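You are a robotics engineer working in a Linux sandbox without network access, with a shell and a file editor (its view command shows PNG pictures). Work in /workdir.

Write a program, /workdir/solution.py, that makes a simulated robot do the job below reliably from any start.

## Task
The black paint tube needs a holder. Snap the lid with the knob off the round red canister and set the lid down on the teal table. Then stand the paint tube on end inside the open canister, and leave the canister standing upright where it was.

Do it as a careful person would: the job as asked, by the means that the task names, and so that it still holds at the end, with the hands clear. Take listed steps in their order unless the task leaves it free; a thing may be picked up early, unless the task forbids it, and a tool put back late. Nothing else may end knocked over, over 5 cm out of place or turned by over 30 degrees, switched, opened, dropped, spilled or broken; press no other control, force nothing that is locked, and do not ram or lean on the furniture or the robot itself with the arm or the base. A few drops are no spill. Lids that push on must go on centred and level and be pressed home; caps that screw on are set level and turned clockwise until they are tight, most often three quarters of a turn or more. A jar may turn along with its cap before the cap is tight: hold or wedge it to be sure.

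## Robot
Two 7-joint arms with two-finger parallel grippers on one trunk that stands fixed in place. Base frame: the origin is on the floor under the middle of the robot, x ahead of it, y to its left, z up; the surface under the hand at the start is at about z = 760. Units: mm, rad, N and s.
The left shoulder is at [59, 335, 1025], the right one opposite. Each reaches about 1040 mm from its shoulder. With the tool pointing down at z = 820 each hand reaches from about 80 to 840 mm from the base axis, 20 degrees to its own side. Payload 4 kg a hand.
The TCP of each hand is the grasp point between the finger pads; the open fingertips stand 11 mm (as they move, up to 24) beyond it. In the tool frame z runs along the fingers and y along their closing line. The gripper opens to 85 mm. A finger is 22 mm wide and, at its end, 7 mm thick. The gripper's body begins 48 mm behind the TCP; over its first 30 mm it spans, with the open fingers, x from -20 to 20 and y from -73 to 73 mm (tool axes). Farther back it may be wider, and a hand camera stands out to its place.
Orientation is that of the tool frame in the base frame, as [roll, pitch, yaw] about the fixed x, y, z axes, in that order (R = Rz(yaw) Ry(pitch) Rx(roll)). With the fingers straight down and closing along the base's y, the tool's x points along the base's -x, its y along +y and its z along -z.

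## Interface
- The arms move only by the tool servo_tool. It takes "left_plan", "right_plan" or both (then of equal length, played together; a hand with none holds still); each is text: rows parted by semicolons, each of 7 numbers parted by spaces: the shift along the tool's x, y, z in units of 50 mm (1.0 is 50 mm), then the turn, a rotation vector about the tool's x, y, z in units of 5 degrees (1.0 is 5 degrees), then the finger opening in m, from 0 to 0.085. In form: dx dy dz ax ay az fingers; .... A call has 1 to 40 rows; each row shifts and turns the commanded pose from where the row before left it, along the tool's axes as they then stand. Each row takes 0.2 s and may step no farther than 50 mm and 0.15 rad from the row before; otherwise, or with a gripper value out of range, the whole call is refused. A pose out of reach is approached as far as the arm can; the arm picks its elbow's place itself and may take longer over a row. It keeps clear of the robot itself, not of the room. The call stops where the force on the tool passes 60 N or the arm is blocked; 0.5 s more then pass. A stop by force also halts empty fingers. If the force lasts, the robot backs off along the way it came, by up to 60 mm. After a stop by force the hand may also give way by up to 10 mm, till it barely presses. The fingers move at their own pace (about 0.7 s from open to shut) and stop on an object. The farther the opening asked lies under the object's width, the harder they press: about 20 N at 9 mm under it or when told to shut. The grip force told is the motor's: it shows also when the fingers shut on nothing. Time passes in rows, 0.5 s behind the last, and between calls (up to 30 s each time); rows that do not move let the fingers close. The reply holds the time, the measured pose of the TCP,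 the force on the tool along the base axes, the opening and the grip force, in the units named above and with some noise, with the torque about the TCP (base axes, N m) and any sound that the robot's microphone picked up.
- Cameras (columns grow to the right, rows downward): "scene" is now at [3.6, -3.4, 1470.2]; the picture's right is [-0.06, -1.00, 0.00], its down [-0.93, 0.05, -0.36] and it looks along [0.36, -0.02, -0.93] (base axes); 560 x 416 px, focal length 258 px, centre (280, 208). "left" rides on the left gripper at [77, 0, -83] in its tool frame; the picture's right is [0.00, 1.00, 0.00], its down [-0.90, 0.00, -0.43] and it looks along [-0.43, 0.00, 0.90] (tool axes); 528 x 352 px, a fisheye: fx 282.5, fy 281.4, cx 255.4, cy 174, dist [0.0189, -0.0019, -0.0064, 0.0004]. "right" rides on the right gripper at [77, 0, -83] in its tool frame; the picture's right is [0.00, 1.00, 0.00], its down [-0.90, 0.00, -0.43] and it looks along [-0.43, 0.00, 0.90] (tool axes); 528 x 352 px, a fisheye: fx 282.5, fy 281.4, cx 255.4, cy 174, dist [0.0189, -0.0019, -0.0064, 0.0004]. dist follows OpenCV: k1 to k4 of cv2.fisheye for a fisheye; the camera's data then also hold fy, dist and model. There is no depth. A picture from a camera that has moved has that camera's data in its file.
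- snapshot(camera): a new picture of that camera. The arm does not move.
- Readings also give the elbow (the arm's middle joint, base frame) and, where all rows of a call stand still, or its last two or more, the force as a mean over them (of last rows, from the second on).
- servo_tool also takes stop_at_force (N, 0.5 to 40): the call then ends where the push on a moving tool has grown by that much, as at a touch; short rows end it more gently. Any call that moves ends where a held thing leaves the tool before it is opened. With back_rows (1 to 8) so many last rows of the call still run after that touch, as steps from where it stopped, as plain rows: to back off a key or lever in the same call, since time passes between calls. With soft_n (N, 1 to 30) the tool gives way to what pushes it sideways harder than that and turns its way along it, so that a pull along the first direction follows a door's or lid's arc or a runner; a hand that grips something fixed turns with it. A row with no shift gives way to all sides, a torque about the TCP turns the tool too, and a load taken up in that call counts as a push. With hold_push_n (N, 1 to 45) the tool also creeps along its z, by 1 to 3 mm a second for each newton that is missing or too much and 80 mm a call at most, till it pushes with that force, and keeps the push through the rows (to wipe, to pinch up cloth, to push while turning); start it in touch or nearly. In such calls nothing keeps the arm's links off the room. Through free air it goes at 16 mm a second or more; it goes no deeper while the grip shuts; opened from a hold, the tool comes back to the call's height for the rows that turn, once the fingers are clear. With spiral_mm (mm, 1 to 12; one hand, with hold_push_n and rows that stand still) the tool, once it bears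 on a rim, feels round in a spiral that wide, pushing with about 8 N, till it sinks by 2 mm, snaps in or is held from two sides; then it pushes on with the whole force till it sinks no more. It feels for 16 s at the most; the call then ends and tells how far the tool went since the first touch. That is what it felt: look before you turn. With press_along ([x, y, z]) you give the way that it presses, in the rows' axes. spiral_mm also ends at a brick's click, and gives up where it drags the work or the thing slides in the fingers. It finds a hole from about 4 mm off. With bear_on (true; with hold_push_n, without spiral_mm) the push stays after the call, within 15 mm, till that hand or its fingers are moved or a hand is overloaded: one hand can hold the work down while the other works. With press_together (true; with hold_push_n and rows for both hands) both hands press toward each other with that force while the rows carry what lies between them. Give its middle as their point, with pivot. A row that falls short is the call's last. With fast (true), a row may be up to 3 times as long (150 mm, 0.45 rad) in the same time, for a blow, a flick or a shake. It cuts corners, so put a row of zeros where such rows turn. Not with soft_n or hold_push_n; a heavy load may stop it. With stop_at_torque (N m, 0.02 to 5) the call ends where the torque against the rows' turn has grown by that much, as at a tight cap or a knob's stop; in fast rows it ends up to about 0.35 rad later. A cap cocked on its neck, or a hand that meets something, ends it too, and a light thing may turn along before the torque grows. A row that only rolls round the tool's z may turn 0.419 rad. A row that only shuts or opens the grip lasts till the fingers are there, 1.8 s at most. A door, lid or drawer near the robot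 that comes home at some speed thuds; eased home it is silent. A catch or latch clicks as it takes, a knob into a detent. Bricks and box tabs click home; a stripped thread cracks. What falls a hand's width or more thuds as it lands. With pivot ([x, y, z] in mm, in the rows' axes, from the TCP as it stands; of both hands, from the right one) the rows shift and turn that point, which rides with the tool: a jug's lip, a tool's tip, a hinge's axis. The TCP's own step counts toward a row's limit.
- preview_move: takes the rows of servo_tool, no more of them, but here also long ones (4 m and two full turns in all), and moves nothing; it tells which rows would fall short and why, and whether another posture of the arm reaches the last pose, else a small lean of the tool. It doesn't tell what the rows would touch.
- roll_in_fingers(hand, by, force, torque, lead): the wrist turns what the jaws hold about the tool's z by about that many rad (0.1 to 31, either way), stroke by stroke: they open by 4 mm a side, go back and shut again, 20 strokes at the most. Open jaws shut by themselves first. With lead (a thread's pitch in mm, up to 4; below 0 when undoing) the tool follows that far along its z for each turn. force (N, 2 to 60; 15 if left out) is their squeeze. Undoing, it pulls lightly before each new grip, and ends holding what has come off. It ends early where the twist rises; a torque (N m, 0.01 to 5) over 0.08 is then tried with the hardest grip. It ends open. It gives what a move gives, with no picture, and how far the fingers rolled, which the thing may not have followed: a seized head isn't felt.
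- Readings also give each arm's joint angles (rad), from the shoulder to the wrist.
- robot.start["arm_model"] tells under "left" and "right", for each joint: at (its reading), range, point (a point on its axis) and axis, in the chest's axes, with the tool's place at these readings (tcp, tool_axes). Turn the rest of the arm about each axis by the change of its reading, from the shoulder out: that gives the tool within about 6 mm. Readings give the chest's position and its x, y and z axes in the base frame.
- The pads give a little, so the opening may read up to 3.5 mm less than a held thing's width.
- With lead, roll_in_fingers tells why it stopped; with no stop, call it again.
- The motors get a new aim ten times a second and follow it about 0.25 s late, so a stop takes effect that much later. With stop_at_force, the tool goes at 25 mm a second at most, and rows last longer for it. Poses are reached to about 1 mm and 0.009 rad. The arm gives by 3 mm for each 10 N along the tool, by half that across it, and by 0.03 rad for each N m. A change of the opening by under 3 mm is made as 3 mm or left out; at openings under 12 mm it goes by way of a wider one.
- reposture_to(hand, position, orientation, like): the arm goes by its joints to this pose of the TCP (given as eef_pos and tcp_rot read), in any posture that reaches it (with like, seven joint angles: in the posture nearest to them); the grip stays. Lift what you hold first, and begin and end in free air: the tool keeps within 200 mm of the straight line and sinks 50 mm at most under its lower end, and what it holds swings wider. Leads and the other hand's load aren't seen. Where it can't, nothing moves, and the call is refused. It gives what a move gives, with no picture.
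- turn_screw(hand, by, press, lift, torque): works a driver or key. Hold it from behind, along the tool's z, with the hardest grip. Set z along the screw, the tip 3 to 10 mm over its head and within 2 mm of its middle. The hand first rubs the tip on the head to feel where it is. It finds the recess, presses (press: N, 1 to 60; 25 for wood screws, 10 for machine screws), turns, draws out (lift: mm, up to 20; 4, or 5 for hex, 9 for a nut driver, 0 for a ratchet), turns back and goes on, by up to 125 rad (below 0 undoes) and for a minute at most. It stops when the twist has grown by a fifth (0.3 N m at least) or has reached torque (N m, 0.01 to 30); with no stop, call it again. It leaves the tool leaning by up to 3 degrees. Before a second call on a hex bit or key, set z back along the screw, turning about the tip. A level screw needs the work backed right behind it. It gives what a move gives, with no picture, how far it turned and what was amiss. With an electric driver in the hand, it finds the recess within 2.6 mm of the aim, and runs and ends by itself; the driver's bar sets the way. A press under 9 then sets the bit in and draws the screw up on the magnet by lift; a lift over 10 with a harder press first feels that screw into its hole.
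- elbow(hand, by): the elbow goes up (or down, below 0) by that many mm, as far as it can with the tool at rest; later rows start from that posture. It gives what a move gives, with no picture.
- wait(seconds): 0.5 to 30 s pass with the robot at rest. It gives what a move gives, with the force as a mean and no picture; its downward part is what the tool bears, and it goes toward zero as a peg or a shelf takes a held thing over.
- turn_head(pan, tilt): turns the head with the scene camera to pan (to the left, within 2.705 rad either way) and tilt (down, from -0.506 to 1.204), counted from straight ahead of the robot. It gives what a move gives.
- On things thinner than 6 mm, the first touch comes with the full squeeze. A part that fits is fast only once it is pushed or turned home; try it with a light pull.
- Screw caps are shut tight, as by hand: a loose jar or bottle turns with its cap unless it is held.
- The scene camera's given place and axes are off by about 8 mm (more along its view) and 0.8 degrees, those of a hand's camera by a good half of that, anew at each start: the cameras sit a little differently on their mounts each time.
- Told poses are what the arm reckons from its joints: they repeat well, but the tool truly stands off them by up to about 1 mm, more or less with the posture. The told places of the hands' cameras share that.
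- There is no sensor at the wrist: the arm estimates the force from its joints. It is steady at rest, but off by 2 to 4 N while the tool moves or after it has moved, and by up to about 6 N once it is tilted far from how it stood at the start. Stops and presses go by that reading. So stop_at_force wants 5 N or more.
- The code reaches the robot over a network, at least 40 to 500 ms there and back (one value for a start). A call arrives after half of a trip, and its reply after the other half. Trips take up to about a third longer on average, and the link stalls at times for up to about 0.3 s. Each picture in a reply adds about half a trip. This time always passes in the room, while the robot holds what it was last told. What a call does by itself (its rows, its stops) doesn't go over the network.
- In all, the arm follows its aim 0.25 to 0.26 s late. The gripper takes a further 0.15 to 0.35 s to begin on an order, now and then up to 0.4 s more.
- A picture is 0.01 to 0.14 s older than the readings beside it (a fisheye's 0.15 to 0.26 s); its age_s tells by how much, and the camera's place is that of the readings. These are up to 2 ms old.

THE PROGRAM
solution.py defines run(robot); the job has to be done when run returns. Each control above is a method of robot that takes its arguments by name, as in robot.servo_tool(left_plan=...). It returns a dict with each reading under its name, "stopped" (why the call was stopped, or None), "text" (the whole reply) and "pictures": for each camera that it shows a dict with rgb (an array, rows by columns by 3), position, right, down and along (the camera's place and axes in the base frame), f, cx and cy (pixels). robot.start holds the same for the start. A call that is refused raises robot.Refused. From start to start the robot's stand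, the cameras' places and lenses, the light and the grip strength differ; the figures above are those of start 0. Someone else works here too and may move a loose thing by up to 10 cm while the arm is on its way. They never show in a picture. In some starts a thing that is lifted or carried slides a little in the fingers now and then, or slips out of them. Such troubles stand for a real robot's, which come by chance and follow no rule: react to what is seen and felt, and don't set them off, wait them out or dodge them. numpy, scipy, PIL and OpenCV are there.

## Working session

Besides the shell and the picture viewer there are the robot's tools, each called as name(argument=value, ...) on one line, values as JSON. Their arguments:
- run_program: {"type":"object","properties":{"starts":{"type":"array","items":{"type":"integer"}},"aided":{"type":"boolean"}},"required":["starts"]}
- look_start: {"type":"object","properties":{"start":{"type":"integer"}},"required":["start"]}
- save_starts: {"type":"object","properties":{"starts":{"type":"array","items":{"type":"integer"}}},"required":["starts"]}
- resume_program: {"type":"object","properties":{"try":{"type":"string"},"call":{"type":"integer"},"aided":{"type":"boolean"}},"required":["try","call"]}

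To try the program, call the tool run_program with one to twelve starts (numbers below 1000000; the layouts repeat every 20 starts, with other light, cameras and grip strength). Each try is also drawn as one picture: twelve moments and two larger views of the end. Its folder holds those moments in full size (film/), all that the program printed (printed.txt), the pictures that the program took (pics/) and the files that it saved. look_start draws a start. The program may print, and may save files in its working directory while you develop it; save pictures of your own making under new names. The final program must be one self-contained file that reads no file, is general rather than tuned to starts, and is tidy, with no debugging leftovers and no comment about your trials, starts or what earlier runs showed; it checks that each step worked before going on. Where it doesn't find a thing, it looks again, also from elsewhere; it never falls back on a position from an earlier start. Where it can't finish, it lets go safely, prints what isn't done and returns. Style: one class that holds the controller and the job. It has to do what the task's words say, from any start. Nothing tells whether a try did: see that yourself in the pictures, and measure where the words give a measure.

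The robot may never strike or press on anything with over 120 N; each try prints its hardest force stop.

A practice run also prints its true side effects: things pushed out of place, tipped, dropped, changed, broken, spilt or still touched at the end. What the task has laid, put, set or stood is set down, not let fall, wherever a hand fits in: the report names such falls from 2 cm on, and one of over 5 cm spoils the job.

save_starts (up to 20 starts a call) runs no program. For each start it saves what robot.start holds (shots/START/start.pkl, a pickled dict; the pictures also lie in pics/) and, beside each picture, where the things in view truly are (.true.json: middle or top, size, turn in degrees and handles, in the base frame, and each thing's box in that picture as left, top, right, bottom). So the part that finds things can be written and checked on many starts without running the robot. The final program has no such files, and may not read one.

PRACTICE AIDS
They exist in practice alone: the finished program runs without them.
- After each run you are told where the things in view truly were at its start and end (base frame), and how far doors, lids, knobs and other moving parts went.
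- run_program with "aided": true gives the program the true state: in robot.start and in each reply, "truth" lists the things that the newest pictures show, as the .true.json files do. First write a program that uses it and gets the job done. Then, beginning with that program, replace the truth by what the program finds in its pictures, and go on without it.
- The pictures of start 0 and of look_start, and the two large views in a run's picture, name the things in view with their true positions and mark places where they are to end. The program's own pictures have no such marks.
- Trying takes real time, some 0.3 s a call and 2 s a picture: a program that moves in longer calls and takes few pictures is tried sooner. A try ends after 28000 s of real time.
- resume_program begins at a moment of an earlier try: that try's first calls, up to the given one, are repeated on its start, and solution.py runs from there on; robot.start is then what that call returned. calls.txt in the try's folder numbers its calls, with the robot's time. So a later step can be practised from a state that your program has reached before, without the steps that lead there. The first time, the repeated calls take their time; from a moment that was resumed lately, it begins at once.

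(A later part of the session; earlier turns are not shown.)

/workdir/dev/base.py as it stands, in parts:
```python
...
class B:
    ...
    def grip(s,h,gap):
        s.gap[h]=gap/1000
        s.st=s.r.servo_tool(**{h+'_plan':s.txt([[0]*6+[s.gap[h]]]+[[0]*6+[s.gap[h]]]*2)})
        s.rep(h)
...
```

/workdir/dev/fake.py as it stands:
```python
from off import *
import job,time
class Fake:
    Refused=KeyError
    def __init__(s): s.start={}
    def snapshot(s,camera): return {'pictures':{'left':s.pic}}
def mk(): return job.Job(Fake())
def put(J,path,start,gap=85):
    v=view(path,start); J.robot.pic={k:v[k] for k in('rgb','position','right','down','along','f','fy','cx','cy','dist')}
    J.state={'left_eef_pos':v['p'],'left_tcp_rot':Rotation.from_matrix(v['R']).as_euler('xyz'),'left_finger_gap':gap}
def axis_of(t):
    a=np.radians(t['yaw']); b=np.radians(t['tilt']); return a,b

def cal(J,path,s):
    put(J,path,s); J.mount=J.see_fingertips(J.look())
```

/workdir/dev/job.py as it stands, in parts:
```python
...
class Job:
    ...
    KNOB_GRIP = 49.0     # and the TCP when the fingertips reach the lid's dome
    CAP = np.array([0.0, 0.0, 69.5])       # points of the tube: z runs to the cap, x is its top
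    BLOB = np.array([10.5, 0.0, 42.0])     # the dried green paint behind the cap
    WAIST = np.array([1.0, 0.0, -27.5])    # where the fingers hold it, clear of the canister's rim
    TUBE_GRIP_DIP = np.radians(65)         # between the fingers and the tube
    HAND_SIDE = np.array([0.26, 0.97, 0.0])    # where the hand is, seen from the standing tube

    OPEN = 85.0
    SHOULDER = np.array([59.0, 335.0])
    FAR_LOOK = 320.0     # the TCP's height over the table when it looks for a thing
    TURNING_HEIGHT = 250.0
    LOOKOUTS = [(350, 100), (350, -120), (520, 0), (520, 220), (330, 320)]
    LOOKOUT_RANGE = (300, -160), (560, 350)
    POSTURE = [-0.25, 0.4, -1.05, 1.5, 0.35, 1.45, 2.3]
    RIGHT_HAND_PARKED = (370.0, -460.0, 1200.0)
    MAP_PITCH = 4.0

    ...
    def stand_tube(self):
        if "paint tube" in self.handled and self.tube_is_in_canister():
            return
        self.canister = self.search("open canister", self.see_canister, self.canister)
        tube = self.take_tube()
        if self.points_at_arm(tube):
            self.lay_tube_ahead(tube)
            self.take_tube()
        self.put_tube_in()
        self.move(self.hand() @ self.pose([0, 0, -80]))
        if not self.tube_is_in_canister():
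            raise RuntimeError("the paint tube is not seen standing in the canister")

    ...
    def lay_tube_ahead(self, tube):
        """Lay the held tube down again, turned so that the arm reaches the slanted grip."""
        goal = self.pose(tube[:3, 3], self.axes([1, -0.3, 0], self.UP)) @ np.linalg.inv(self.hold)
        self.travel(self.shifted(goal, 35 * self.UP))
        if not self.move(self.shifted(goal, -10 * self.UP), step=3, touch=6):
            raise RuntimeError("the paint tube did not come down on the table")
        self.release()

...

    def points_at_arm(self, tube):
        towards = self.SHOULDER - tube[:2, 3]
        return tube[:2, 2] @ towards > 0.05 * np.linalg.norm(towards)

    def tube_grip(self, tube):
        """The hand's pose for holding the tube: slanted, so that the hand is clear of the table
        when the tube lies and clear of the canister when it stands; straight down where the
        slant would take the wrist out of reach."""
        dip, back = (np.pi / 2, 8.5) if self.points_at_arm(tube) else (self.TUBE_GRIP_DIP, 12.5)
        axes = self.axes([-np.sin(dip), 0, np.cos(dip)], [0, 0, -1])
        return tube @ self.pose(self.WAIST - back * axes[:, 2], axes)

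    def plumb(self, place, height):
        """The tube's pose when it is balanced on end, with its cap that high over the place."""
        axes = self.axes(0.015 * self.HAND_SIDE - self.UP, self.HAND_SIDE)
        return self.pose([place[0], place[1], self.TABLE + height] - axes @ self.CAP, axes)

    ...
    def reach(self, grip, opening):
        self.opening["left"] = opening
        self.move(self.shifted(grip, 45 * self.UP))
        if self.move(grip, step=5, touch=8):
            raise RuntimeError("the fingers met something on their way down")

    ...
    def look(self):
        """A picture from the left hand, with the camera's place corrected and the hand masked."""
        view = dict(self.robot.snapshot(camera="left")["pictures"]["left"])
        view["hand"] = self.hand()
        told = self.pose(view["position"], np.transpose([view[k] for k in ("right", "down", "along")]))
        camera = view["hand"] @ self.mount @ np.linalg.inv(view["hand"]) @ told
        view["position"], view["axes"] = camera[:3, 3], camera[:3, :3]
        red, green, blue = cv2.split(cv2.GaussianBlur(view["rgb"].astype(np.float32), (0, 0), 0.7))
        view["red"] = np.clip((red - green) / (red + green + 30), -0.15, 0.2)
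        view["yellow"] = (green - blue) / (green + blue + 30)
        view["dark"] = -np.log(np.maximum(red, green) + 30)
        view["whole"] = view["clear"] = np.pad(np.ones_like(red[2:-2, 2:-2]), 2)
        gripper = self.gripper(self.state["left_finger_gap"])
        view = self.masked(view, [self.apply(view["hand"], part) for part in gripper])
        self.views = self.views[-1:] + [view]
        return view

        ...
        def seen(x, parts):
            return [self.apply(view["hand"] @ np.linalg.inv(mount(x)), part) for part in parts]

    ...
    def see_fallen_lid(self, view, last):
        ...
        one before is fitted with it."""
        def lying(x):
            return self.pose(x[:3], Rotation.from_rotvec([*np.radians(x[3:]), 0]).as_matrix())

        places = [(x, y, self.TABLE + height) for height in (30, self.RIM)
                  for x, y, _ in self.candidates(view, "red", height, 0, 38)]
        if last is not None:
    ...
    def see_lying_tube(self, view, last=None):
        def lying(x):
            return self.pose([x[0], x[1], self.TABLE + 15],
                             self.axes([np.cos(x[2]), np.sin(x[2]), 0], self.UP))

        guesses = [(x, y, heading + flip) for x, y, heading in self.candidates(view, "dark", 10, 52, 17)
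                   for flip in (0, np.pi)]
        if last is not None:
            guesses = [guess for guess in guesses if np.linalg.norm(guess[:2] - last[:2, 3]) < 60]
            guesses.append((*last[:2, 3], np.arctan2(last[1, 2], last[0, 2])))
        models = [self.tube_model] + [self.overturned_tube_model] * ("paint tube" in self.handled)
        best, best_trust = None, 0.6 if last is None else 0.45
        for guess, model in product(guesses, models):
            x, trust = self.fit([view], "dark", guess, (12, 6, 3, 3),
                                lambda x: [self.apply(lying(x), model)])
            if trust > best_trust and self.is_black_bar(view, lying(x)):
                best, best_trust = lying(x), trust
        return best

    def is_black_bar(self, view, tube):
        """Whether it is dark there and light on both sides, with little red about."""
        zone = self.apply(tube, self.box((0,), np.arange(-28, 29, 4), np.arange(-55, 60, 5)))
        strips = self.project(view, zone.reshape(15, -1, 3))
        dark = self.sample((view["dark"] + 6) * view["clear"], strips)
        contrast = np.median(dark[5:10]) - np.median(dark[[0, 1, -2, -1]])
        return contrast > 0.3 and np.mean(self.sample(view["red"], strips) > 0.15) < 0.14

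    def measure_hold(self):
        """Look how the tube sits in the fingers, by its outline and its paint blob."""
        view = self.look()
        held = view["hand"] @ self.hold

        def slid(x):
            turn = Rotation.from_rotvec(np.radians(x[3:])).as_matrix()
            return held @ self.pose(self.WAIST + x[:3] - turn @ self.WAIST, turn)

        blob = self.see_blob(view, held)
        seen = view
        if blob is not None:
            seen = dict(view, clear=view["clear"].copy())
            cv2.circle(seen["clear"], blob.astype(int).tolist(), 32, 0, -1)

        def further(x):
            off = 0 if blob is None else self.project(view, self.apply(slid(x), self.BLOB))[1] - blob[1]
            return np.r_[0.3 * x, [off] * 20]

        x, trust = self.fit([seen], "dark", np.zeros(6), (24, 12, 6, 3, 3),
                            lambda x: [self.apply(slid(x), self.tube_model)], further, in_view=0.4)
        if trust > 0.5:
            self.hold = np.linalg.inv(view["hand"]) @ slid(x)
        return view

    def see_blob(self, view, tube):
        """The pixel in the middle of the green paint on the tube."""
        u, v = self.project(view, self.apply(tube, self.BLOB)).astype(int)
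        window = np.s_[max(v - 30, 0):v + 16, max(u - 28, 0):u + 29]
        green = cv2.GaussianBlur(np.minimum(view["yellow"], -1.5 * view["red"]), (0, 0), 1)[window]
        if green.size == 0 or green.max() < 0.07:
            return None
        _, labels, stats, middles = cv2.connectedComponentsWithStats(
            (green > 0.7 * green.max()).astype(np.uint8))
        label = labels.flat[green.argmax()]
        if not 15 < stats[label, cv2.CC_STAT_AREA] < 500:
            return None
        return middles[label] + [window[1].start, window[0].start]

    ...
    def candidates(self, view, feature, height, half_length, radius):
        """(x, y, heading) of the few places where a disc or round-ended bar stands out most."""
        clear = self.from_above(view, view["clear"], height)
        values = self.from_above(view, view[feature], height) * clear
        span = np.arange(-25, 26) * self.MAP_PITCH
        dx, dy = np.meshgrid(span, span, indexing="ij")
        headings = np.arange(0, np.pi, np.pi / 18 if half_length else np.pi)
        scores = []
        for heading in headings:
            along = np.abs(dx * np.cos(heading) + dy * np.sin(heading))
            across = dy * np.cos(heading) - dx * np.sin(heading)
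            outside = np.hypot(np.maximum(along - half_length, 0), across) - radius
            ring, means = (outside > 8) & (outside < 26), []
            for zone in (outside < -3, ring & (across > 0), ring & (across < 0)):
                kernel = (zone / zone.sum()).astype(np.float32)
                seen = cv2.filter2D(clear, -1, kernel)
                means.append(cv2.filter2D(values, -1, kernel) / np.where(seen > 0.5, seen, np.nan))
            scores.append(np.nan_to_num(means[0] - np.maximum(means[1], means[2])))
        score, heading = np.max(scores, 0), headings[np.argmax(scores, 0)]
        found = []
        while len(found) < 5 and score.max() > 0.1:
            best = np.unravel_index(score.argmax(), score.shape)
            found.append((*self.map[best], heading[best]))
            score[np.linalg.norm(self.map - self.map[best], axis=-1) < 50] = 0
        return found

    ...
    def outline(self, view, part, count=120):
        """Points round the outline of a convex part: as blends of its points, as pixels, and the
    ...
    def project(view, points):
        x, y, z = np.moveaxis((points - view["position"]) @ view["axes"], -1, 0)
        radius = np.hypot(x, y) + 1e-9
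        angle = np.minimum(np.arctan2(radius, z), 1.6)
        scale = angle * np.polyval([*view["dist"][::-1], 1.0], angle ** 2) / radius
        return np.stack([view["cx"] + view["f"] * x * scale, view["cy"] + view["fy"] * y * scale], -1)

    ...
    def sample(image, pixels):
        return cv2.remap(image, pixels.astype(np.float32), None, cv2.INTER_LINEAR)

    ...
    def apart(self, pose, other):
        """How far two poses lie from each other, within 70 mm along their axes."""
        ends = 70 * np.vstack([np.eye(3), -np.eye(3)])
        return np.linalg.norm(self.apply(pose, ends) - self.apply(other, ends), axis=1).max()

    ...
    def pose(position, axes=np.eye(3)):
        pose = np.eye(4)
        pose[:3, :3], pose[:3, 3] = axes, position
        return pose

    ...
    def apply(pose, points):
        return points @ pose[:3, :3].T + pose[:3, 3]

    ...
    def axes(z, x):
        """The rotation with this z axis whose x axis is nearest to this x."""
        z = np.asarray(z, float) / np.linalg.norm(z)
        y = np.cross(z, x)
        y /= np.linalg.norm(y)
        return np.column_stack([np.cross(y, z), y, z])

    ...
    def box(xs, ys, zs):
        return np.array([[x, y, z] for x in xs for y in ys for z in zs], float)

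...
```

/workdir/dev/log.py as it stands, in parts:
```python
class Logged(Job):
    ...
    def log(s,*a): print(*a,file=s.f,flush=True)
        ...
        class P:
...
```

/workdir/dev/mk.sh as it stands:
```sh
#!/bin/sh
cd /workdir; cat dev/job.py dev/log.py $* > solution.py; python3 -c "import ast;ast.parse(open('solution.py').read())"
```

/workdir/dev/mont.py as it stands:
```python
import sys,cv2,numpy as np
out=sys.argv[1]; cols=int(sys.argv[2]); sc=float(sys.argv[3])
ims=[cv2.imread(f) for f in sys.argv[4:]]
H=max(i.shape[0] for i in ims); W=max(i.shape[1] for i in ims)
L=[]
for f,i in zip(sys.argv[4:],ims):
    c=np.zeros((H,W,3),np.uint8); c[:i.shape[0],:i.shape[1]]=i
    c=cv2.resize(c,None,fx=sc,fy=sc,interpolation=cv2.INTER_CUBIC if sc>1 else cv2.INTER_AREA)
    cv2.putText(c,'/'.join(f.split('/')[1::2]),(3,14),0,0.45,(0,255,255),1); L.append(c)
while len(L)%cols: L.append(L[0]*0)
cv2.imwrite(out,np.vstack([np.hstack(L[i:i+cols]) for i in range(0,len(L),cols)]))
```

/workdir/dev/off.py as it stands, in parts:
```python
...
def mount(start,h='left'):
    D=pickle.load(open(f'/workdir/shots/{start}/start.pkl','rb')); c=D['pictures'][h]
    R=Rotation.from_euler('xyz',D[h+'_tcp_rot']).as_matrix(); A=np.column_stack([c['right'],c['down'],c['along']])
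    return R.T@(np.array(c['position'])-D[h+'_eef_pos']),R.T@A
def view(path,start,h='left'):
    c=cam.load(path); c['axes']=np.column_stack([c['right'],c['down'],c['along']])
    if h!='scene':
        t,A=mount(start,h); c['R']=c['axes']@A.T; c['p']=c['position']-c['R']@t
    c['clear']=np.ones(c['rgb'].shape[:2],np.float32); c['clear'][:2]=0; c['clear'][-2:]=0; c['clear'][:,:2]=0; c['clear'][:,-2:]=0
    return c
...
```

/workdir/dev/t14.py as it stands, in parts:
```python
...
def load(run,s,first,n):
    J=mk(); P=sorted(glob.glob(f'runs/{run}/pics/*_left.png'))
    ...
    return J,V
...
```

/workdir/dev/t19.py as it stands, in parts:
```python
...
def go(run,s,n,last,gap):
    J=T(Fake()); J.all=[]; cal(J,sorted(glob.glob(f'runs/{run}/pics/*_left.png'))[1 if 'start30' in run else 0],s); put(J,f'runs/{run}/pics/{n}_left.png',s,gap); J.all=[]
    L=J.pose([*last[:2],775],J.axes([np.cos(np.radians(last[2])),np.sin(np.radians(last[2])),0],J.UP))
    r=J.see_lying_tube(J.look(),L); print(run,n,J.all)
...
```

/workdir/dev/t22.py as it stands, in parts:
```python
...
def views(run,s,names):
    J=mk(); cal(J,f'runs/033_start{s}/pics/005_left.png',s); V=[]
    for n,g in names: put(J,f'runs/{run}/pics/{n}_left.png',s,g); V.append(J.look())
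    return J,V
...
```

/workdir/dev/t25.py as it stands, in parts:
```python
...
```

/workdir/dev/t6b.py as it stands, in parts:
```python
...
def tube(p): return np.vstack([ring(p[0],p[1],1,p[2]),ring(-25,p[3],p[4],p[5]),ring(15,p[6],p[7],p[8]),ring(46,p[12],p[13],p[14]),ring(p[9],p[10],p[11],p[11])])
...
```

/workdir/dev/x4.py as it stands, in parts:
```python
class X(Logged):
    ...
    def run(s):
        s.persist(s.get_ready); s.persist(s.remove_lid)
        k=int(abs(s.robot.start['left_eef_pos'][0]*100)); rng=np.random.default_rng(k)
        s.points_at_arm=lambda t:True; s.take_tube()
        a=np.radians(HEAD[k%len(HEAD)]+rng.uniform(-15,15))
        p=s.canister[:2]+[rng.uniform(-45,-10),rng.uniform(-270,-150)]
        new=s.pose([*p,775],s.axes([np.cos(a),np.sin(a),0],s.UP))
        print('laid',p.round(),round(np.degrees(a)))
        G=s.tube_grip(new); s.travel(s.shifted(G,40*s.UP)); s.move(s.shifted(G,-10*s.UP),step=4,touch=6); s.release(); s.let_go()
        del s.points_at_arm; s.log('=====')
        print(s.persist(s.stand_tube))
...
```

```bash
cd /workdir; P=runs/038_start45/pics; python3 dev/mont.py v/a.png 3 0.9 $P/066_left.png $P/073_left.png $P/076_left.png $P/078_left.png $P/187_left.png $P/070_left.png; grep -n 'TRUE paint' runs/038_start45/log.txt | tail -3
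```

```text
63:      TRUE paint tube [381. -47. 936.   8. -25.]
65:      TRUE paint tube [380. -46. 810.   8. -26.]
67:      TRUE paint tube [382. -47. 776.   1. -26.]
```

View /workdir/v/a.png

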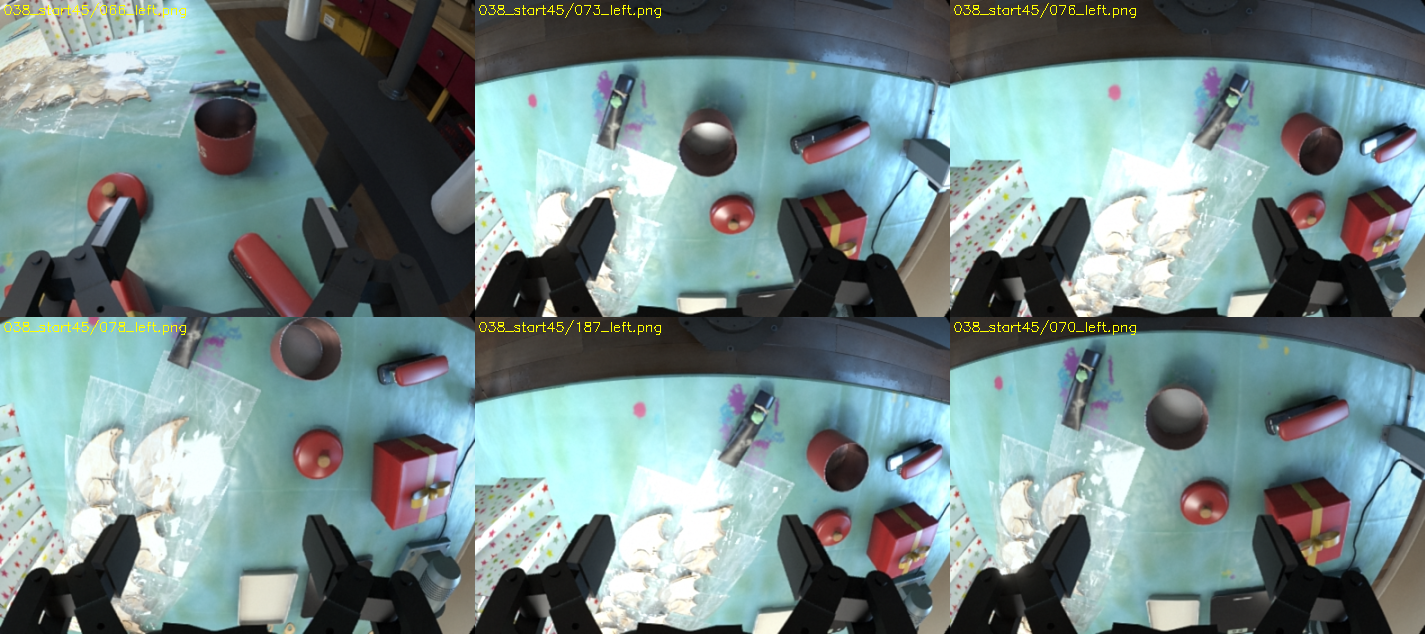

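```bash
cd /workdir; cat > dev/t27.py <<'EOF'
from fake import *
import sys
class T(job.Job):
    def fit(s,*a,**k):
        r=super().fit(*a,**k); s.all.append(r); return r
def ly(J,x): return J.pose([x[0],x[1],775],J.axes([np.cos(x[2]),np.sin(x[2]),0],J.UP))
def stats(J,view,tube):
    zone = J.apply(tube, J.box((0,), np.arange(-28, 29, 4), np.arange(-55, 60, 5)))
    strips = J.project(view, zone.reshape(15, -1, 3))
    dark = J.sample((view["dark"] + 6) * view["clear"], strips)
    return round(float(np.median(dark[5:10]) - np.median(dark[[0, 1, -2, -1]])),2), round(float(np.mean(J.sample(view["red"], strips) > 0.15)),2)
run='runs/038_start45'; J=T(Fake()); J.all=[]
put(J,run+'/pics/005_left.png',5); 
import off,pickle
EOF
ls shots | tr '\n' ' '; cat runs/038_start45/pics/073_left.json | head -c 900
```

```text
0 1 10 11 12 13 14 15 16 17 18 19 2 20 21 22 23 24 25 26 27 28 29 3 30 31 32 33 34 35 36 37 38 39 4 5 6 7 8 9 {"position": [273.5, 101.5, 1164.5], "right": [0.0008, 1.0, -0.0012], "down": [0.9022, -0.0002, 0.4313], "along": [0.4313, -0.0014, -0.9022], "f": 282.5, "cx": 255.4, "cy": 174.0, "fy": 281.4, "dist": [0.0189, -0.0019, -0.0064, 0.0004], "model": "fisheye", "age_s": 0.183}
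```

```bash
cd /workdir; python3 - <<'EOF'
import sys; sys.path.insert(0,'dev')
from off import *
np.set_printoptions(precision=3)
for s in(0,1,2,5,29,34): t,A=mount(s); print(s,t,A[:,2])
EOF
ls runs/038_start45 runs/038_start45/pics | head -20
```

```text
0 [ 76.599   0.772 -83.7  ] [-0.428 -0.     0.904]
1 [ 76.333  -0.728 -84.253] [-0.429 -0.001  0.903]
2 [ 76.267  -0.089 -83.448] [-0.431 -0.     0.902]
5 [ 76.232   0.324 -83.952] [-0.431 -0.002  0.902]
29 [ 77.1     0.605 -84.   ] [-0.431  0.002  0.902]
34 [ 77.301  -0.827 -83.901] [-0.43   0.     0.903]
runs/038_start45:
bare3.png
calls.txt
film
film.png
log.txt
pics
printed.txt
solution.py

runs/038_start45/pics:
000_left.json
000_left.png
000_right.json
000_right.png
000_scene.json
000_scene.png
005_left.json
005_left.png
007_left.json
```

```bash
cd /workdir; sed -i "s#    D=pickle.load(open(f'/workdir/shots/{start}/start.pkl','rb')); c=D#    start=start if start<40 else 2; D=pickle.load(open(f'/workdir/shots/{start}/start.pkl','rb')); c=D#" dev/off.py; sed -i '$d' dev/t27.py; sed -i '$d' dev/t27.py; cat >> dev/t27.py <<'EOF'
cal(J,run+'/pics/005_left.png',45)
for n in('070','073','076','187'):
    put(J,f'{run}/pics/{n}_left.png',45); J.all=[]; V=J.look(); r=J.see_lying_tube(V)
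    print(n,np.round(J.candidates(V,'dark',10,52,17)).tolist())
    for x,t in sorted(J.all,key=lambda r:-r[1])[:4]: print('   ',x,round(t,2),stats(J,V,ly(J,x)))
    x,t=J.fit([V],'dark',(382,-47,np.radians(154)),(12,6,3,3),lambda x:[J.apply(ly(J,x),J.tube_model)]); print('  true',x,round(t,2),stats(J,V,ly(J,x)))
EOF
python3 dev/t27.py
```

```text
070 [[404.0, 324.0, 2.0], [388.0, 372.0, 2.0], [444.0, 104.0, 1.0], [428.0, 280.0, 2.0], [576.0, 412.0, 1.0]]
    [416.9 325.9   2. ] 0.52 (0.41, 0.39)
    [398.5 326.6   5.1] 0.48 (0.85, 0.26)
    [575.4 418.6   4.2] 0.39 (0.69, 0.68)
    [383.  363.1   2. ] 0.34 (0.63, 0.21)
  true [380.7 -44.9   2.7] 0.81 (0.28, 0.02)
073 [[404.0, 332.0, 2.0], [456.0, 108.0, 1.0], [388.0, 380.0, 2.0], [420.0, 284.0, 2.0], [436.0, 596.0, 2.0]]
    [415.7 325.1   2. ] 0.7 (0.73, 0.34)
    [416.4 323.    5. ] 0.68 (0.65, 0.3)
    [400.2 366.2   5. ] 0.63 (0.81, 0.24)
    [424.7 298.8   5. ] 0.56 (0.64, 0.26)
  true [380.2 -45.8   2.7] 0.96 (0.33, 0.01)
076 [[404.0, 344.0, 2.0], [400.0, 396.0, 2.0], [608.0, 484.0, 2.0], [456.0, 156.0, 2.0], [720.0, 508.0, 2.0]]
    [623.  434.2   1.9] 0.55 (0.5, 0.74)
    [723.  521.3   4.8] 0.54 (0.31, 0.01)
    [610.4 500.1   4.7] 0.53 (0.83, 0.36)
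    [407.  353.7   4.7] 0.5 (0.65, 0.17)
  true [381.8 -44.5   2.7] 0.88 (0.2, 0.0)
187 [[404.0, 344.0, 2.0], [456.0, 156.0, 2.0], [404.0, 396.0, 2.0], [608.0, 488.0, 2.0], [840.0, 596.0, 0.0]]
    [622.5 434.8   1.9] 0.55 (0.54, 0.73)
    [610.1 499.6   4.7] 0.52 (0.84, 0.37)
    [407.4 351.9   4.7] 0.48 (0.59, 0.17)
    [407.6 349.5   1.7] 0.42 (0.5, 0.18)
  true [381.7 -44.6   2.7] 0.87 (0.18, 0.0)
```

```bash
cd /workdir; cat > dev/t28.py <<'EOF'
# dataset of far views with the tube's true pose at the time
from fake import *
from multiprocessing import Pool
import re
def items(run):
    s=int(run.split('start')[1]); P=sorted(glob.glob(run+'/pics/*_left.png'))[1:]
    if not os.path.exists(run+'/log.txt') or not P or not P[0].endswith('005_left.png'): return []
    L=open(run+'/log.txt').read().split('\n'); out=[]; t=None; k=0
    for l in L:
        if 'TRUE paint tube' in l: t=np.array(l.split('[')[1].split(']')[0].split(),float)
        if l.startswith('   look'):
            if t is not None and k<len(P) and t[2]<780: out.append((run,s,P[0],P[k],t))
            k+=1
    if k!=len(P): return []
    res=[]; done=[]
    for o in out:
        v=view(o[3],s); key=np.r_[v['p'],o[4][:2]]
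        if abs(v['p'][2]-1080)<3 and not any(np.linalg.norm(key-d)<20 for d in done): done.append(key); res.append(o)
    return res
if __name__=='__main__':
    D=[]; seen={}
    for run in sorted(glob.glob('runs/*'))[::-1]:
        I=items(run)
        if I and len(I)>len(seen.get(I[0][1],[])): seen[I[0][1]]=I
    D=sum(seen.values(),[]); pickle.dump(D,open('v/far.pkl','wb')); print(len(D),sorted(seen))
EOF
python3 dev/t28.py
cat > dev/t29.py <<'EOF'
from fake import *
from multiprocessing import Pool
import inspect,textwrap
src=textwrap.dedent(inspect.getsource(job.Job.candidates)).replace('len(found) < 5 and score.max() > 0.1','len(found) < 25 and score.max() > 0.02').replace('(*self.map[best], heading[best])','(*self.map[best], heading[best], score[best])')
g={'np':np,'cv2':cv2}; exec(src,g); cand=g['candidates']
def ly(J,x): return J.pose([x[0],x[1],775],J.axes([np.cos(x[2]),np.sin(x[2]),0],J.UP))
def one(o):
    run,s,p0,p,t=o; J=mk(); cal(J,p0,s)
    if J.mount is None: J.mount=np.eye(4)
    put(J,p,s); V=J.look(); a=np.radians(t[4]+180)
    px=J.project(V,J.apply(ly(J,[*t[:2],a]),J.tube_model)); vis=J.sample(V['clear'],px[None]).mean()
    if vis<.95: return None
    r,g_,b=cv2.split(cv2.GaussianBlur(V['rgb'].astype(np.float32),(0,0),.7))
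    F={'dark':V['dark'],'nored':np.where(cv2.dilate(V['red'],np.ones((5,5)))>0.17,np.median(V['dark']),V['dark']),'clip':np.minimum(V['dark'],np.median(V['dark'])+.7)}
    F['both']=np.minimum(F['nored'],np.median(V['dark'])+.7)
    out={}
    for k,f in F.items():
        C=np.array(cand(J,dict(V,dark=f),'dark',10,52,17)); i=np.where(np.linalg.norm(C[:,:2]-t[:2],axis=1)<25)[0]
        out[k]=(i[0]+1,C[i[0],3]) if len(i) else (99,0)
    x,tr=J.fit([V],'dark',(*t[:2],a),(12,6,3,3),lambda x:[J.apply(ly(J,x),J.tube_model)])
    strips=J.project(V,J.apply(ly(J,x),J.box((0,),np.arange(-28,29,4),np.arange(-55,60,5))).reshape(15,-1,3)); d=J.sample((V['dark']+6)*V['clear'],strips)
    return p,out,tr,float(np.median(d[5:10])-np.median(d[[0,1,-2,-1]])),float(np.percentile(d[3:12],75)-np.median(d[[0,1,-2,-1]]))
R=[r for r in Pool(2).map(one,pickle.load(open('v/far.pkl','rb'))) if r]; print(len(R))
for k in R[0][1]:
    print(k,'ranks',sorted(int(r[1][k][0]) for r in R)[-16:],'scores',np.sort([r[1][k][1] for r in R])[:8].round(2).tolist())
for j,n in((2,'trust'),(3,'contrast'),(4,'c75')): print(n,[(round(float(r[j]),2),r[0][5:16]) for r in sorted(R,key=lambda r:r[j])[:10]])
EOF
time python3 dev/t29.py
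```

```text
109 [13, 18, 19, 20, 21, 22, 23, 24, 26, 27, 28, 29, 30, 32, 33, 34, 35, 36, 37, 38, 39, 40, 41, 42, 43, 44, 45]
94
dark ranks [3, 3, 3, 3, 3, 3, 3, 3, 4, 4, 5, 5, 5, 6, 6, 6] scores [0.4, 0.41, 0.43, 0.47, 0.52, 0.53, 0.54, 0.56]
nored ranks [3, 3, 3, 3, 3, 3, 3, 3, 3, 4, 4, 4, 5, 5, 5, 5] scores [0.41, 0.41, 0.43, 0.47, 0.52, 0.53, 0.54, 0.56]
clip ranks [2, 2, 2, 2, 2, 2, 2, 2, 2, 3, 3, 3, 4, 4, 5, 6] scores [0.37, 0.39, 0.42, 0.43, 0.47, 0.48, 0.49, 0.51]
both ranks [2, 2, 2, 2, 2, 2, 2, 2, 2, 3, 3, 3, 4, 4, 4, 5] scores [0.37, 0.39, 0.43, 0.44, 0.47, 0.48, 0.49, 0.51]
trust [(0.52, '033_start37'), (0.53, '033_start37'), (0.58, '038_start44'), (0.61, '038_start44'), (0.66, '038_start41'), (0.71, '038_start41'), (0.72, '016_start22'), (0.73, '033_start30'), (0.74, '026_start19'), (0.75, '033_start30')]
contrast [(0.2, '038_start45'), (0.22, '038_start42'), (0.27, '038_start45'), (0.28, '038_start45'), (0.32, '038_start42'), (0.32, '038_start42'), (0.33, '038_start45'), (0.34, '038_start40'), (0.35, '038_start40'), (0.35, '038_start43')]
c75 [(0.45, '038_start45'), (0.48, '038_start45'), (0.5, '038_start45'), (0.51, '038_start45'), (0.55, '038_start42'), (0.6, '038_start40'), (0.62, '038_start40'), (0.62, '038_start42'), (0.65, '038_start42'), (0.68, '038_start40')]
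real	1m27.260s
user	2m48.866s
sys	0m1.446s
```

```bash
cd /workdir; python3 - <<'EOF'
s=open('dev/job.py').read()
def rep(a,b):
    global s
    assert s.count(a)==1,a
    s=s.replace(a,b)
rep('''contrast = np.median(dark[5:10]) - np.median''','''contrast = np.percentile(dark[3:12], 75) - np.median''')
rep('''        found = []
        while len(found) < 5 and score.max() > 0.1:''','''        score[np.linalg.norm(self.map, axis=-1) > self.REACH] = 0
        found = []
        while len(found) < (10 if half_length else 5) and score.max() > 0.1:''')
rep('''    SHOULDER = ''','''    REACH = 760.0
    SHOULDER = ''')
open('dev/job.py','w').write(s)
EOF
cat > dev/t30.py <<'EOF'
from fake import *
from multiprocessing import Pool
class T(job.Job):
    def fit(s,*a,**k):
        r=super().fit(*a,**k); s.all.append(r); return r
def ly(J,x): return J.pose([x[0],x[1],775],J.axes([np.cos(x[2]),np.sin(x[2]),0],J.UP))
def one(o):
    run,s,p0,p,t=o; J=T(Fake()); J.all=[]; cal(J,p0,s)
    if J.mount is None: J.mount=np.eye(4)
    put(J,p,s); V=J.look(); a=np.radians(t[4]+180); J.all=[]
    px=J.project(V,J.apply(ly(J,[*t[:2],a]),J.tube_model)); vis=J.sample(V['clear'],px[None]).mean()
    t0=time.time(); r=J.see_lying_tube(V); dt=time.time()-t0
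    ok=[(round(float(tr),2),x) for x,tr in J.all if J.is_black_bar(V,ly(J,x))]
    false=max([(tr,x[:2].round().tolist()) for tr,x in ok if np.hypot(*(x[:2]-t[:2]))>60]+[(0,0)])
    res='none' if r is None else 'ok' if np.hypot(*(r[:2,3]-t[:2]))<10 and r[:2,2]@[np.cos(a),np.sin(a)]>.98 else 'WRONG %.0f %.2f'%(np.hypot(*(r[:2,3]-t[:2])),r[:2,2]@[np.cos(a),np.sin(a)])
    return p[5:-9],round(float(vis),2),res,max([tr for tr,x in ok]+[0]),false,V['hand'][:2,3].round().tolist(),t.tolist(),dt
R=Pool(2).map(one,pickle.load(open('v/far.pkl','rb'))); print(len(R),'time',np.mean([r[-1] for r in R]))
for r in R:
    if r[2]!='ok' and (r[1]>.9 or r[2]!='none'): print(*r[:4],*r[5:7])
print([(r[0],r[4]) for r in sorted(R,key=lambda r:-r[4][0])[:8]])
EOF
time python3 dev/t30.py
```

```text
multiprocessing.pool.RemoteTraceback: 
"""
Traceback (most recent call last):
  File "/workdir/dev/t30.py", line 14, in one
    false=max([(tr,x[:2].round().tolist()) for tr,x in ok if np.hypot(*(x[:2]-t[:2]))>60]+[(0,0)])
TypeError: '>' not supported between instances of 'int' and 'list'
"""

The above exception was the direct cause of the following exception:

Traceback (most recent call last):
  File "/workdir/dev/t30.py", line 17, in <module>
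    R=Pool(2).map(one,pickle.load(open('v/far.pkl','rb'))); print(len(R),'time',np.mean([r[-1] for r in R]))
TypeError: '>' not supported between instances of 'int' and 'list'

real	0m47.965s
user	1m28.302s
sys	0m0.746s
```

```bash
cd /workdir; sed -i 's/+\[(0,0)\])/+[(0,[])])/' dev/t30.py; time python3 dev/t30.py
```

```text
109 time 0.8165472844325075
038_start44/pics/069 1.0 WRONG 14 1.00 0.62 [366.0, 59.0] [332.0, -156.0, 775.0, 1.0, -120.0]
038_start44/pics/072 1.0 WRONG 16 -1.00 0.61 [349.0, 100.0] [332.0, -156.0, 775.0, 1.0, -120.0]
033_start37/pics/067 1.0 WRONG 13 1.00 0.68 [318.0, 109.0] [304.0, -148.0, 776.0, 2.0, -123.0]
033_start37/pics/069 1.0 WRONG 13 -1.00 0.63 [350.0, 100.0] [304.0, -148.0, 776.0, 2.0, -123.0]
024_start34/pics/015 0.66 WRONG 12 1.00 0.68 [330.0, 320.0] [279.0, -140.0, 775.0, 1.0, 160.0]
[('014_start18/pics/005', (0.58, [591.0, 436.0])), ('033_start30/pics/102', (0.56, [354.0, 351.0])), ('014_start27/pics/005', (0.56, [190.0, -98.0])), ('033_start39/pics/005', (0.54, [179.0, -235.0])), ('033_start36/pics/036', (0.53, [765.0, 97.0])), ('038_start43/pics/009', (0.52, [774.0, 101.0])), ('038_start45/pics/005', (0.5, [436.0, 598.0])), ('014_start27/pics/009', (0.49, [771.0, 105.0]))]
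real	0m53.010s
user	1m42.631s
sys	0m0.941s
```

```bash
cd /workdir; cat > dev/t31.py <<'EOF'
from fake import *
def ly(J,x): return J.pose([x[0],x[1],775],J.axes([np.cos(x[2]),np.sin(x[2]),0],J.UP))
ims=[]
for run,s,n,t in[('038_start44',44,'072',(332,-156,60)),('033_start37',37,'069',(304,-148,57)),('038_start44',44,'074',(332,-156,60)),('038_start44',44,'078',(332,-156,60))]:
    J=mk(); cal(J,f'runs/{run}/pics/005_left.png',s); p=f'runs/{run}/pics/{n}_left.png'
    if not os.path.exists(p): p=[q for q in sorted(glob.glob(f'runs/{run}/pics/*_left.png')) if q>p][0]
    put(J,p,s); v=J.look(); P=ly(J,[t[0],t[1],np.radians(t[2])]); k=4
    im=cv2.resize(v['rgb'][:,:,::-1],None,fx=k,fy=k,interpolation=cv2.INTER_CUBIC); c=J.project(v,P[:3,3])
    for u in J.outline(v,J.apply(P,J.tube_model))[1]: cv2.circle(im,tuple(np.round((u+.5)*k-.5).astype(int).tolist()),1,(0,255,255),-1)
    x0=int(np.clip(k*c[0]-300,0,528*k-600)); y0=int(np.clip(k*c[1]-200,0,352*k-400)); ims.append(im[y0:y0+400,x0:x0+600]); print(p,v['hand'][:3,3])
cv2.imwrite('v/a.png',np.vstack([np.hstack(ims[:2]),np.hstack(ims[2:])]))
EOF
python3 dev/t31.py
```

```text
runs/038_start44/pics/072_left.png [ 348.6  100.3 1081.3]
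runs/033_start37/pics/069_left.png [ 349.9   99.9 1079.6]
runs/038_start44/pics/074_left.png [ 320.  -148.8 1080.4]
runs/038_start44/pics/079_left.png [ 314.2 -180.2  864.6]
```

View /workdir/v/a.png

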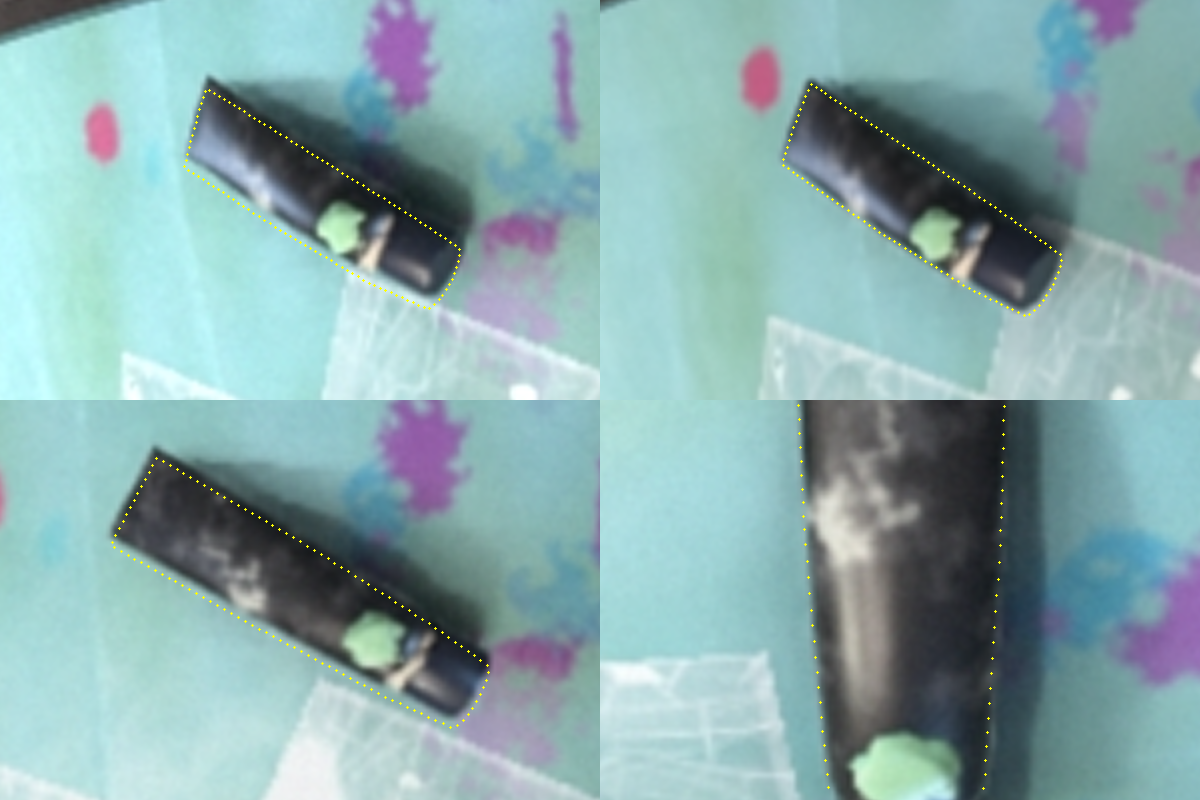

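```bash
cd /workdir; cat > dev/t32.py <<'EOF'
from fake import *
from multiprocessing import Pool
def ly(J,x): return J.pose([x[0],x[1],775],J.axes([np.cos(x[2]),np.sin(x[2]),0],J.UP))
def one(o):
    run,s,p0,p,t=o; J=mk(); cal(J,p0,s)
    if J.mount is None: J.mount=np.eye(4)
    put(J,p,s); V=J.look(); a=np.radians(t[4]+180)
    px=J.project(V,J.apply(ly(J,[*t[:2],a]),J.tube_model)); vis=J.sample(V['clear'],px[None]).mean()
    if vis<.95 or t[3]>20: return None
    G=np.minimum(V['yellow'],-1.5*V['red']); out=[]
    for f in(0,np.pi):
        pts=J.apply(ly(J,[*t[:2],a+f]),J.BLOB+J.box((0,),np.arange(-8,9,2),np.arange(-16,17,2)))
        g=J.sample(G,J.project(V,pts[None])); out.append(np.percentile(g,85))
    return (*out,p[5:-9])
R=[r for r in Pool(2).map(one,pickle.load(open('v/far.pkl','rb'))) if r]
print([(round(float(r[0]),3),r[2]) for r in sorted(R)[:8]]); print(np.round(np.percentile([r[0] for r in R],[10,50,90]),3).tolist())
print([(round(float(r[1]),3),r[2]) for r in sorted(R,key=lambda r:-r[1])[:5]])
EOF
python3 dev/t32.py
```

```text
[(0.062, '038_start42/pics/036'), (0.063, '038_start44/pics/005'), (0.066, '038_start42/pics/005'), (0.067, '014_start21/pics/041'), (0.067, '033_start29/pics/036'), (0.068, '038_start44/pics/036'), (0.07, '014_start18/pics/005'), (0.073, '038_start42/pics/077')]
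[0.076, 0.089, 0.109]
[(0.022, '016_start22/pics/009'), (0.021, '016_start22/pics/005'), (0.016, '024_start34/pics/005'), (0.015, '024_start32/pics/012'), (0.011, '024_start32/pics/005')]
```

```bash
cd /workdir; python3 - <<'EOF'
s=open('dev/job.py').read()
def rep(a,b,n=1):
    global s
    assert s.count(a)==n,(a,s.count(a))
    s=s.replace(a,b)
i=s.index('    def is_black_bar'); j=s.index('    def measure_hold')
s=s[:i]+'''    def tube_likeness(self, view, tube):
        """What colours add to the trust in a tube's outline: it has to be dark between lighter
        sides with little red about, and the green blob tells its ends apart."""
        zone = self.box((0,), np.arange(-28, 29, 4), np.arange(-55, 60, 5)).reshape(15, -1, 3)
        strips = self.project(view, self.apply(tube, zone))
        dark = self.sample((view["dark"] + 6) * view["clear"], strips)
        contrast = np.percentile(dark[3:12], 75) - np.median(dark[[0, 1, -2, -1]])
        if contrast < 0.3 or np.mean(self.sample(view["red"], strips) > 0.15) > 0.14:
            return -1.0
        patch = self.BLOB + self.box((0,), np.arange(-8, 9, 2), np.arange(-16, 17, 2))
        green = self.sample(view["green"], self.project(view, self.apply(tube, patch[None])))
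        return 0.15 if np.percentile(green, 85) > 0.04 else 0.0

'''+s[j:]
rep('''            if trust > best_trust and self.is_black_bar(view, lying(x)):
''','''            trust += self.tube_likeness(view, lying(x))
            if trust > best_trust:
''')
rep('''        view["dark"] = -np''','''        view["green"] = np.minimum(view["yellow"], -1.5 * view["red"])
        view["dark"] = -np''')
rep('''cv2.GaussianBlur(np.minimum(view["yellow"], -1.5 * view["red"]), (0, 0), 1)[window]''','''cv2.GaussianBlur(view["green"], (0, 0), 1)[window]''')
rep('''    def points_at_arm(self, tube):
        towards = self.SHOULDER - tube[:2, 3]
        return tube[:2, 2] @ towards > 0.05 * np.linalg.norm(towards)
''','''    def lies_awkwardly(self, tube):
        """Whether the slanted grip would be out of reach or run the camera into the canister."""
        towards = self.SHOULDER - tube[:2, 3]
        camera = self.apply(tube, np.array([0, 0, -140]))
        return (tube[:2, 2] @ towards > 0.05 * np.linalg.norm(towards)
                or np.linalg.norm(camera - self.canister) < 100)
''')
rep('points_at_arm','lies_awkwardly',2)
rep('''straight down where the
        slant would take the wrist out of reach."""''','''straight down if it lies
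        awkwardly."""''')
rep('''        """Lay the held tube down again, turned so that the arm reaches the slanted grip."""
        goal = self.pose(tube[:3, 3], self.axes([1, -0.3, 0], self.UP)) @ np.linalg.inv(self.hold)
''','''        """Lay the held tube down again, turned to suit the slanted grip."""
        ways = [self.lying([*tube[:2, 3], heading]) for heading in (-0.3, -1.1, 0.4, -1.8)]
        goal = min(ways, key=self.lies_awkwardly) @ np.linalg.inv(self.hold)
''')
rep('lay_tube_ahead','turn_tube',2)
rep('''        def lying(x):
            return self.pose([x[0], x[1], self.TABLE + 15],
                             self.axes([np.cos(x[2]), np.sin(x[2]), 0], self.UP))

''','')
rep('''lambda x: [self.apply(lying(x), model)])
            trust += self.tube_likeness(view, lying(x))
            if trust > best_trust:
                best, best_trust = lying(x), trust''','''lambda x: [self.apply(self.lying(x), model)])
            trust += self.tube_likeness(view, self.lying(x))
            if trust > best_trust:
                best, best_trust = self.lying(x), trust''')
rep('''    def plumb(self''','''    def lying(self, place):
        """The tube's pose when it lies on the table at (x, y, heading of its cap)."""
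        x, y, heading = place
        axes = self.axes([np.cos(heading), np.sin(heading), 0], self.UP)
        return self.pose([x, y, self.TABLE + 15], axes)

    def plumb(self''')
open('dev/job.py','w').write(s)
EOF
sed -i 's/points_at_arm/lies_awkwardly/g' dev/x4.py; sed -i 's/ok=\[(round(float(tr),2),x) for x,tr in J.all if J.is_black_bar(V,ly(J,x))\]/ok=[(round(float(tr+J.tube_likeness(V,ly(J,x))),2),x) for x,tr in J.all]/' dev/t30.py; python3 dev/t30.py; python3 dev/t25.py 2>&1 | grep -v 'Warn\|append'
```

```text
109 time 0.8589056478727848
038_start44/pics/069 1.0 WRONG 14 1.00 0.62 [366.0, 59.0] [332.0, -156.0, 775.0, 1.0, -120.0]
038_start44/pics/072 1.0 WRONG 16 -1.00 0.61 [349.0, 100.0] [332.0, -156.0, 775.0, 1.0, -120.0]
033_start37/pics/067 1.0 WRONG 13 1.00 0.68 [318.0, 109.0] [304.0, -148.0, 776.0, 2.0, -123.0]
033_start37/pics/069 1.0 WRONG 10 0.99 0.67 [350.0, 100.0] [304.0, -148.0, 776.0, 2.0, -123.0]
024_start34/pics/015 0.66 WRONG 12 1.00 0.83 [330.0, 320.0] [279.0, -140.0, 775.0, 1.0, 160.0]
[('014_start18/pics/005', (0.58, [591.0, 436.0])), ('033_start30/pics/102', (0.56, [354.0, 351.0])), ('014_start27/pics/005', (0.56, [190.0, -98.0])), ('033_start39/pics/005', (0.54, [179.0, -235.0])), ('033_start36/pics/036', (0.53, [765.0, 97.0])), ('033_start30/pics/005', (0.53, [387.0, -164.0])), ('038_start43/pics/009', (0.52, [774.0, 101.0])), ('038_start41/pics/013', (0.51, [437.0, -161.0]))]
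035_start29 | 115 | 320 | ax  -4.6 side  3.4 hd    0 (1.3s) | ax  -4.6 side  3.4 hd    0 (0.7s) | ax  -4.6 side  3.4 hd    0 (0.7s)
035_start29 | 117 | 320 | ax  -5.7 side  2.9 hd    0 (1.2s) | ax  -5.7 side  2.9 hd    0 (0.7s) | ax  -5.7 side  2.9 hd    0 (0.6s)
035_start29 | 120 | 320 | ax  -3.2 side  0.8 hd    0 (1.1s) | ax  -3.2 side  0.8 hd    0 (0.5s) | ax  -3.2 side  0.8 hd    0 (0.5s)
035_start29 | 123 | 107 | ax  -1.2 side  0.5 hd    0 (1.2s) | ax  -1.2 side  0.5 hd    0 (0.6s) | ax  -1.2 side  0.5 hd    0 (0.7s)
035_start29 | 126 | 28 | ax  18.9 side  0.4 hd   -0 (1.1s) | ax  -1.4 side  0.4 hd   -0 (0.5s) | ax  18.9 side  0.4 hd   -0 (0.5s)
035_start29 | 141 | 320 | ax  -2.2 side  0.9 hd    0 (1.1s) | ax  -2.2 side  0.9 hd    0 (0.5s) | ax  -2.2 side  0.9 hd    0 (0.5s)
035_start29 | 144 | 107 | ax  -1.7 side  0.1 hd    0 (1.2s) | ax  -1.7 side  0.1 hd    0 (0.6s) | ax  -1.7 side  0.1 hd    0 (0.7s)
034_start29 | 069 | 320 | ax  -0.3 side -0.5 hd   -0 (1.1s) | ax  -0.3 side -0.5 hd   -0 (0.5s) | ax  -0.3 side -0.5 hd   -0 (0.6s)
034_start29 | 074 | 108 | None | ax   0.0 side -0.3 hd    0 (0.6s) | ax   0.0 side -0.3 hd    0 (0.6s)
034_start29 | 078 | 29 | ax  -0.5 side -0.7 hd    0 (0.7s) | ax  -0.5 side -0.7 hd    0 (0.6s) | ax  -0.5 side -0.7 hd    0 (0.7s)
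033_start29 | 036 | 320 | ax   0.7 side  1.8 hd   -0 (1.0s) | ax   0.7 side  1.8 hd   -0 (0.5s) | ax   0.7 side  1.8 hd   -0 (0.5s)
033_start29 | 039 | 108 | ax   0.0 side  1.0 hd   -0 (0.9s) | ax   0.0 side  1.0 hd   -0 (0.6s) | ax   0.0 side  1.0 hd   -0 (0.7s)
033_start29 | 043 | 28 | ax  -0.9 side  0.4 hd   -0 (0.8s) | ax  -0.9 side  0.4 hd   -0 (0.6s) | ax  -0.9 side  0.4 hd   -0 (0.5s)
```

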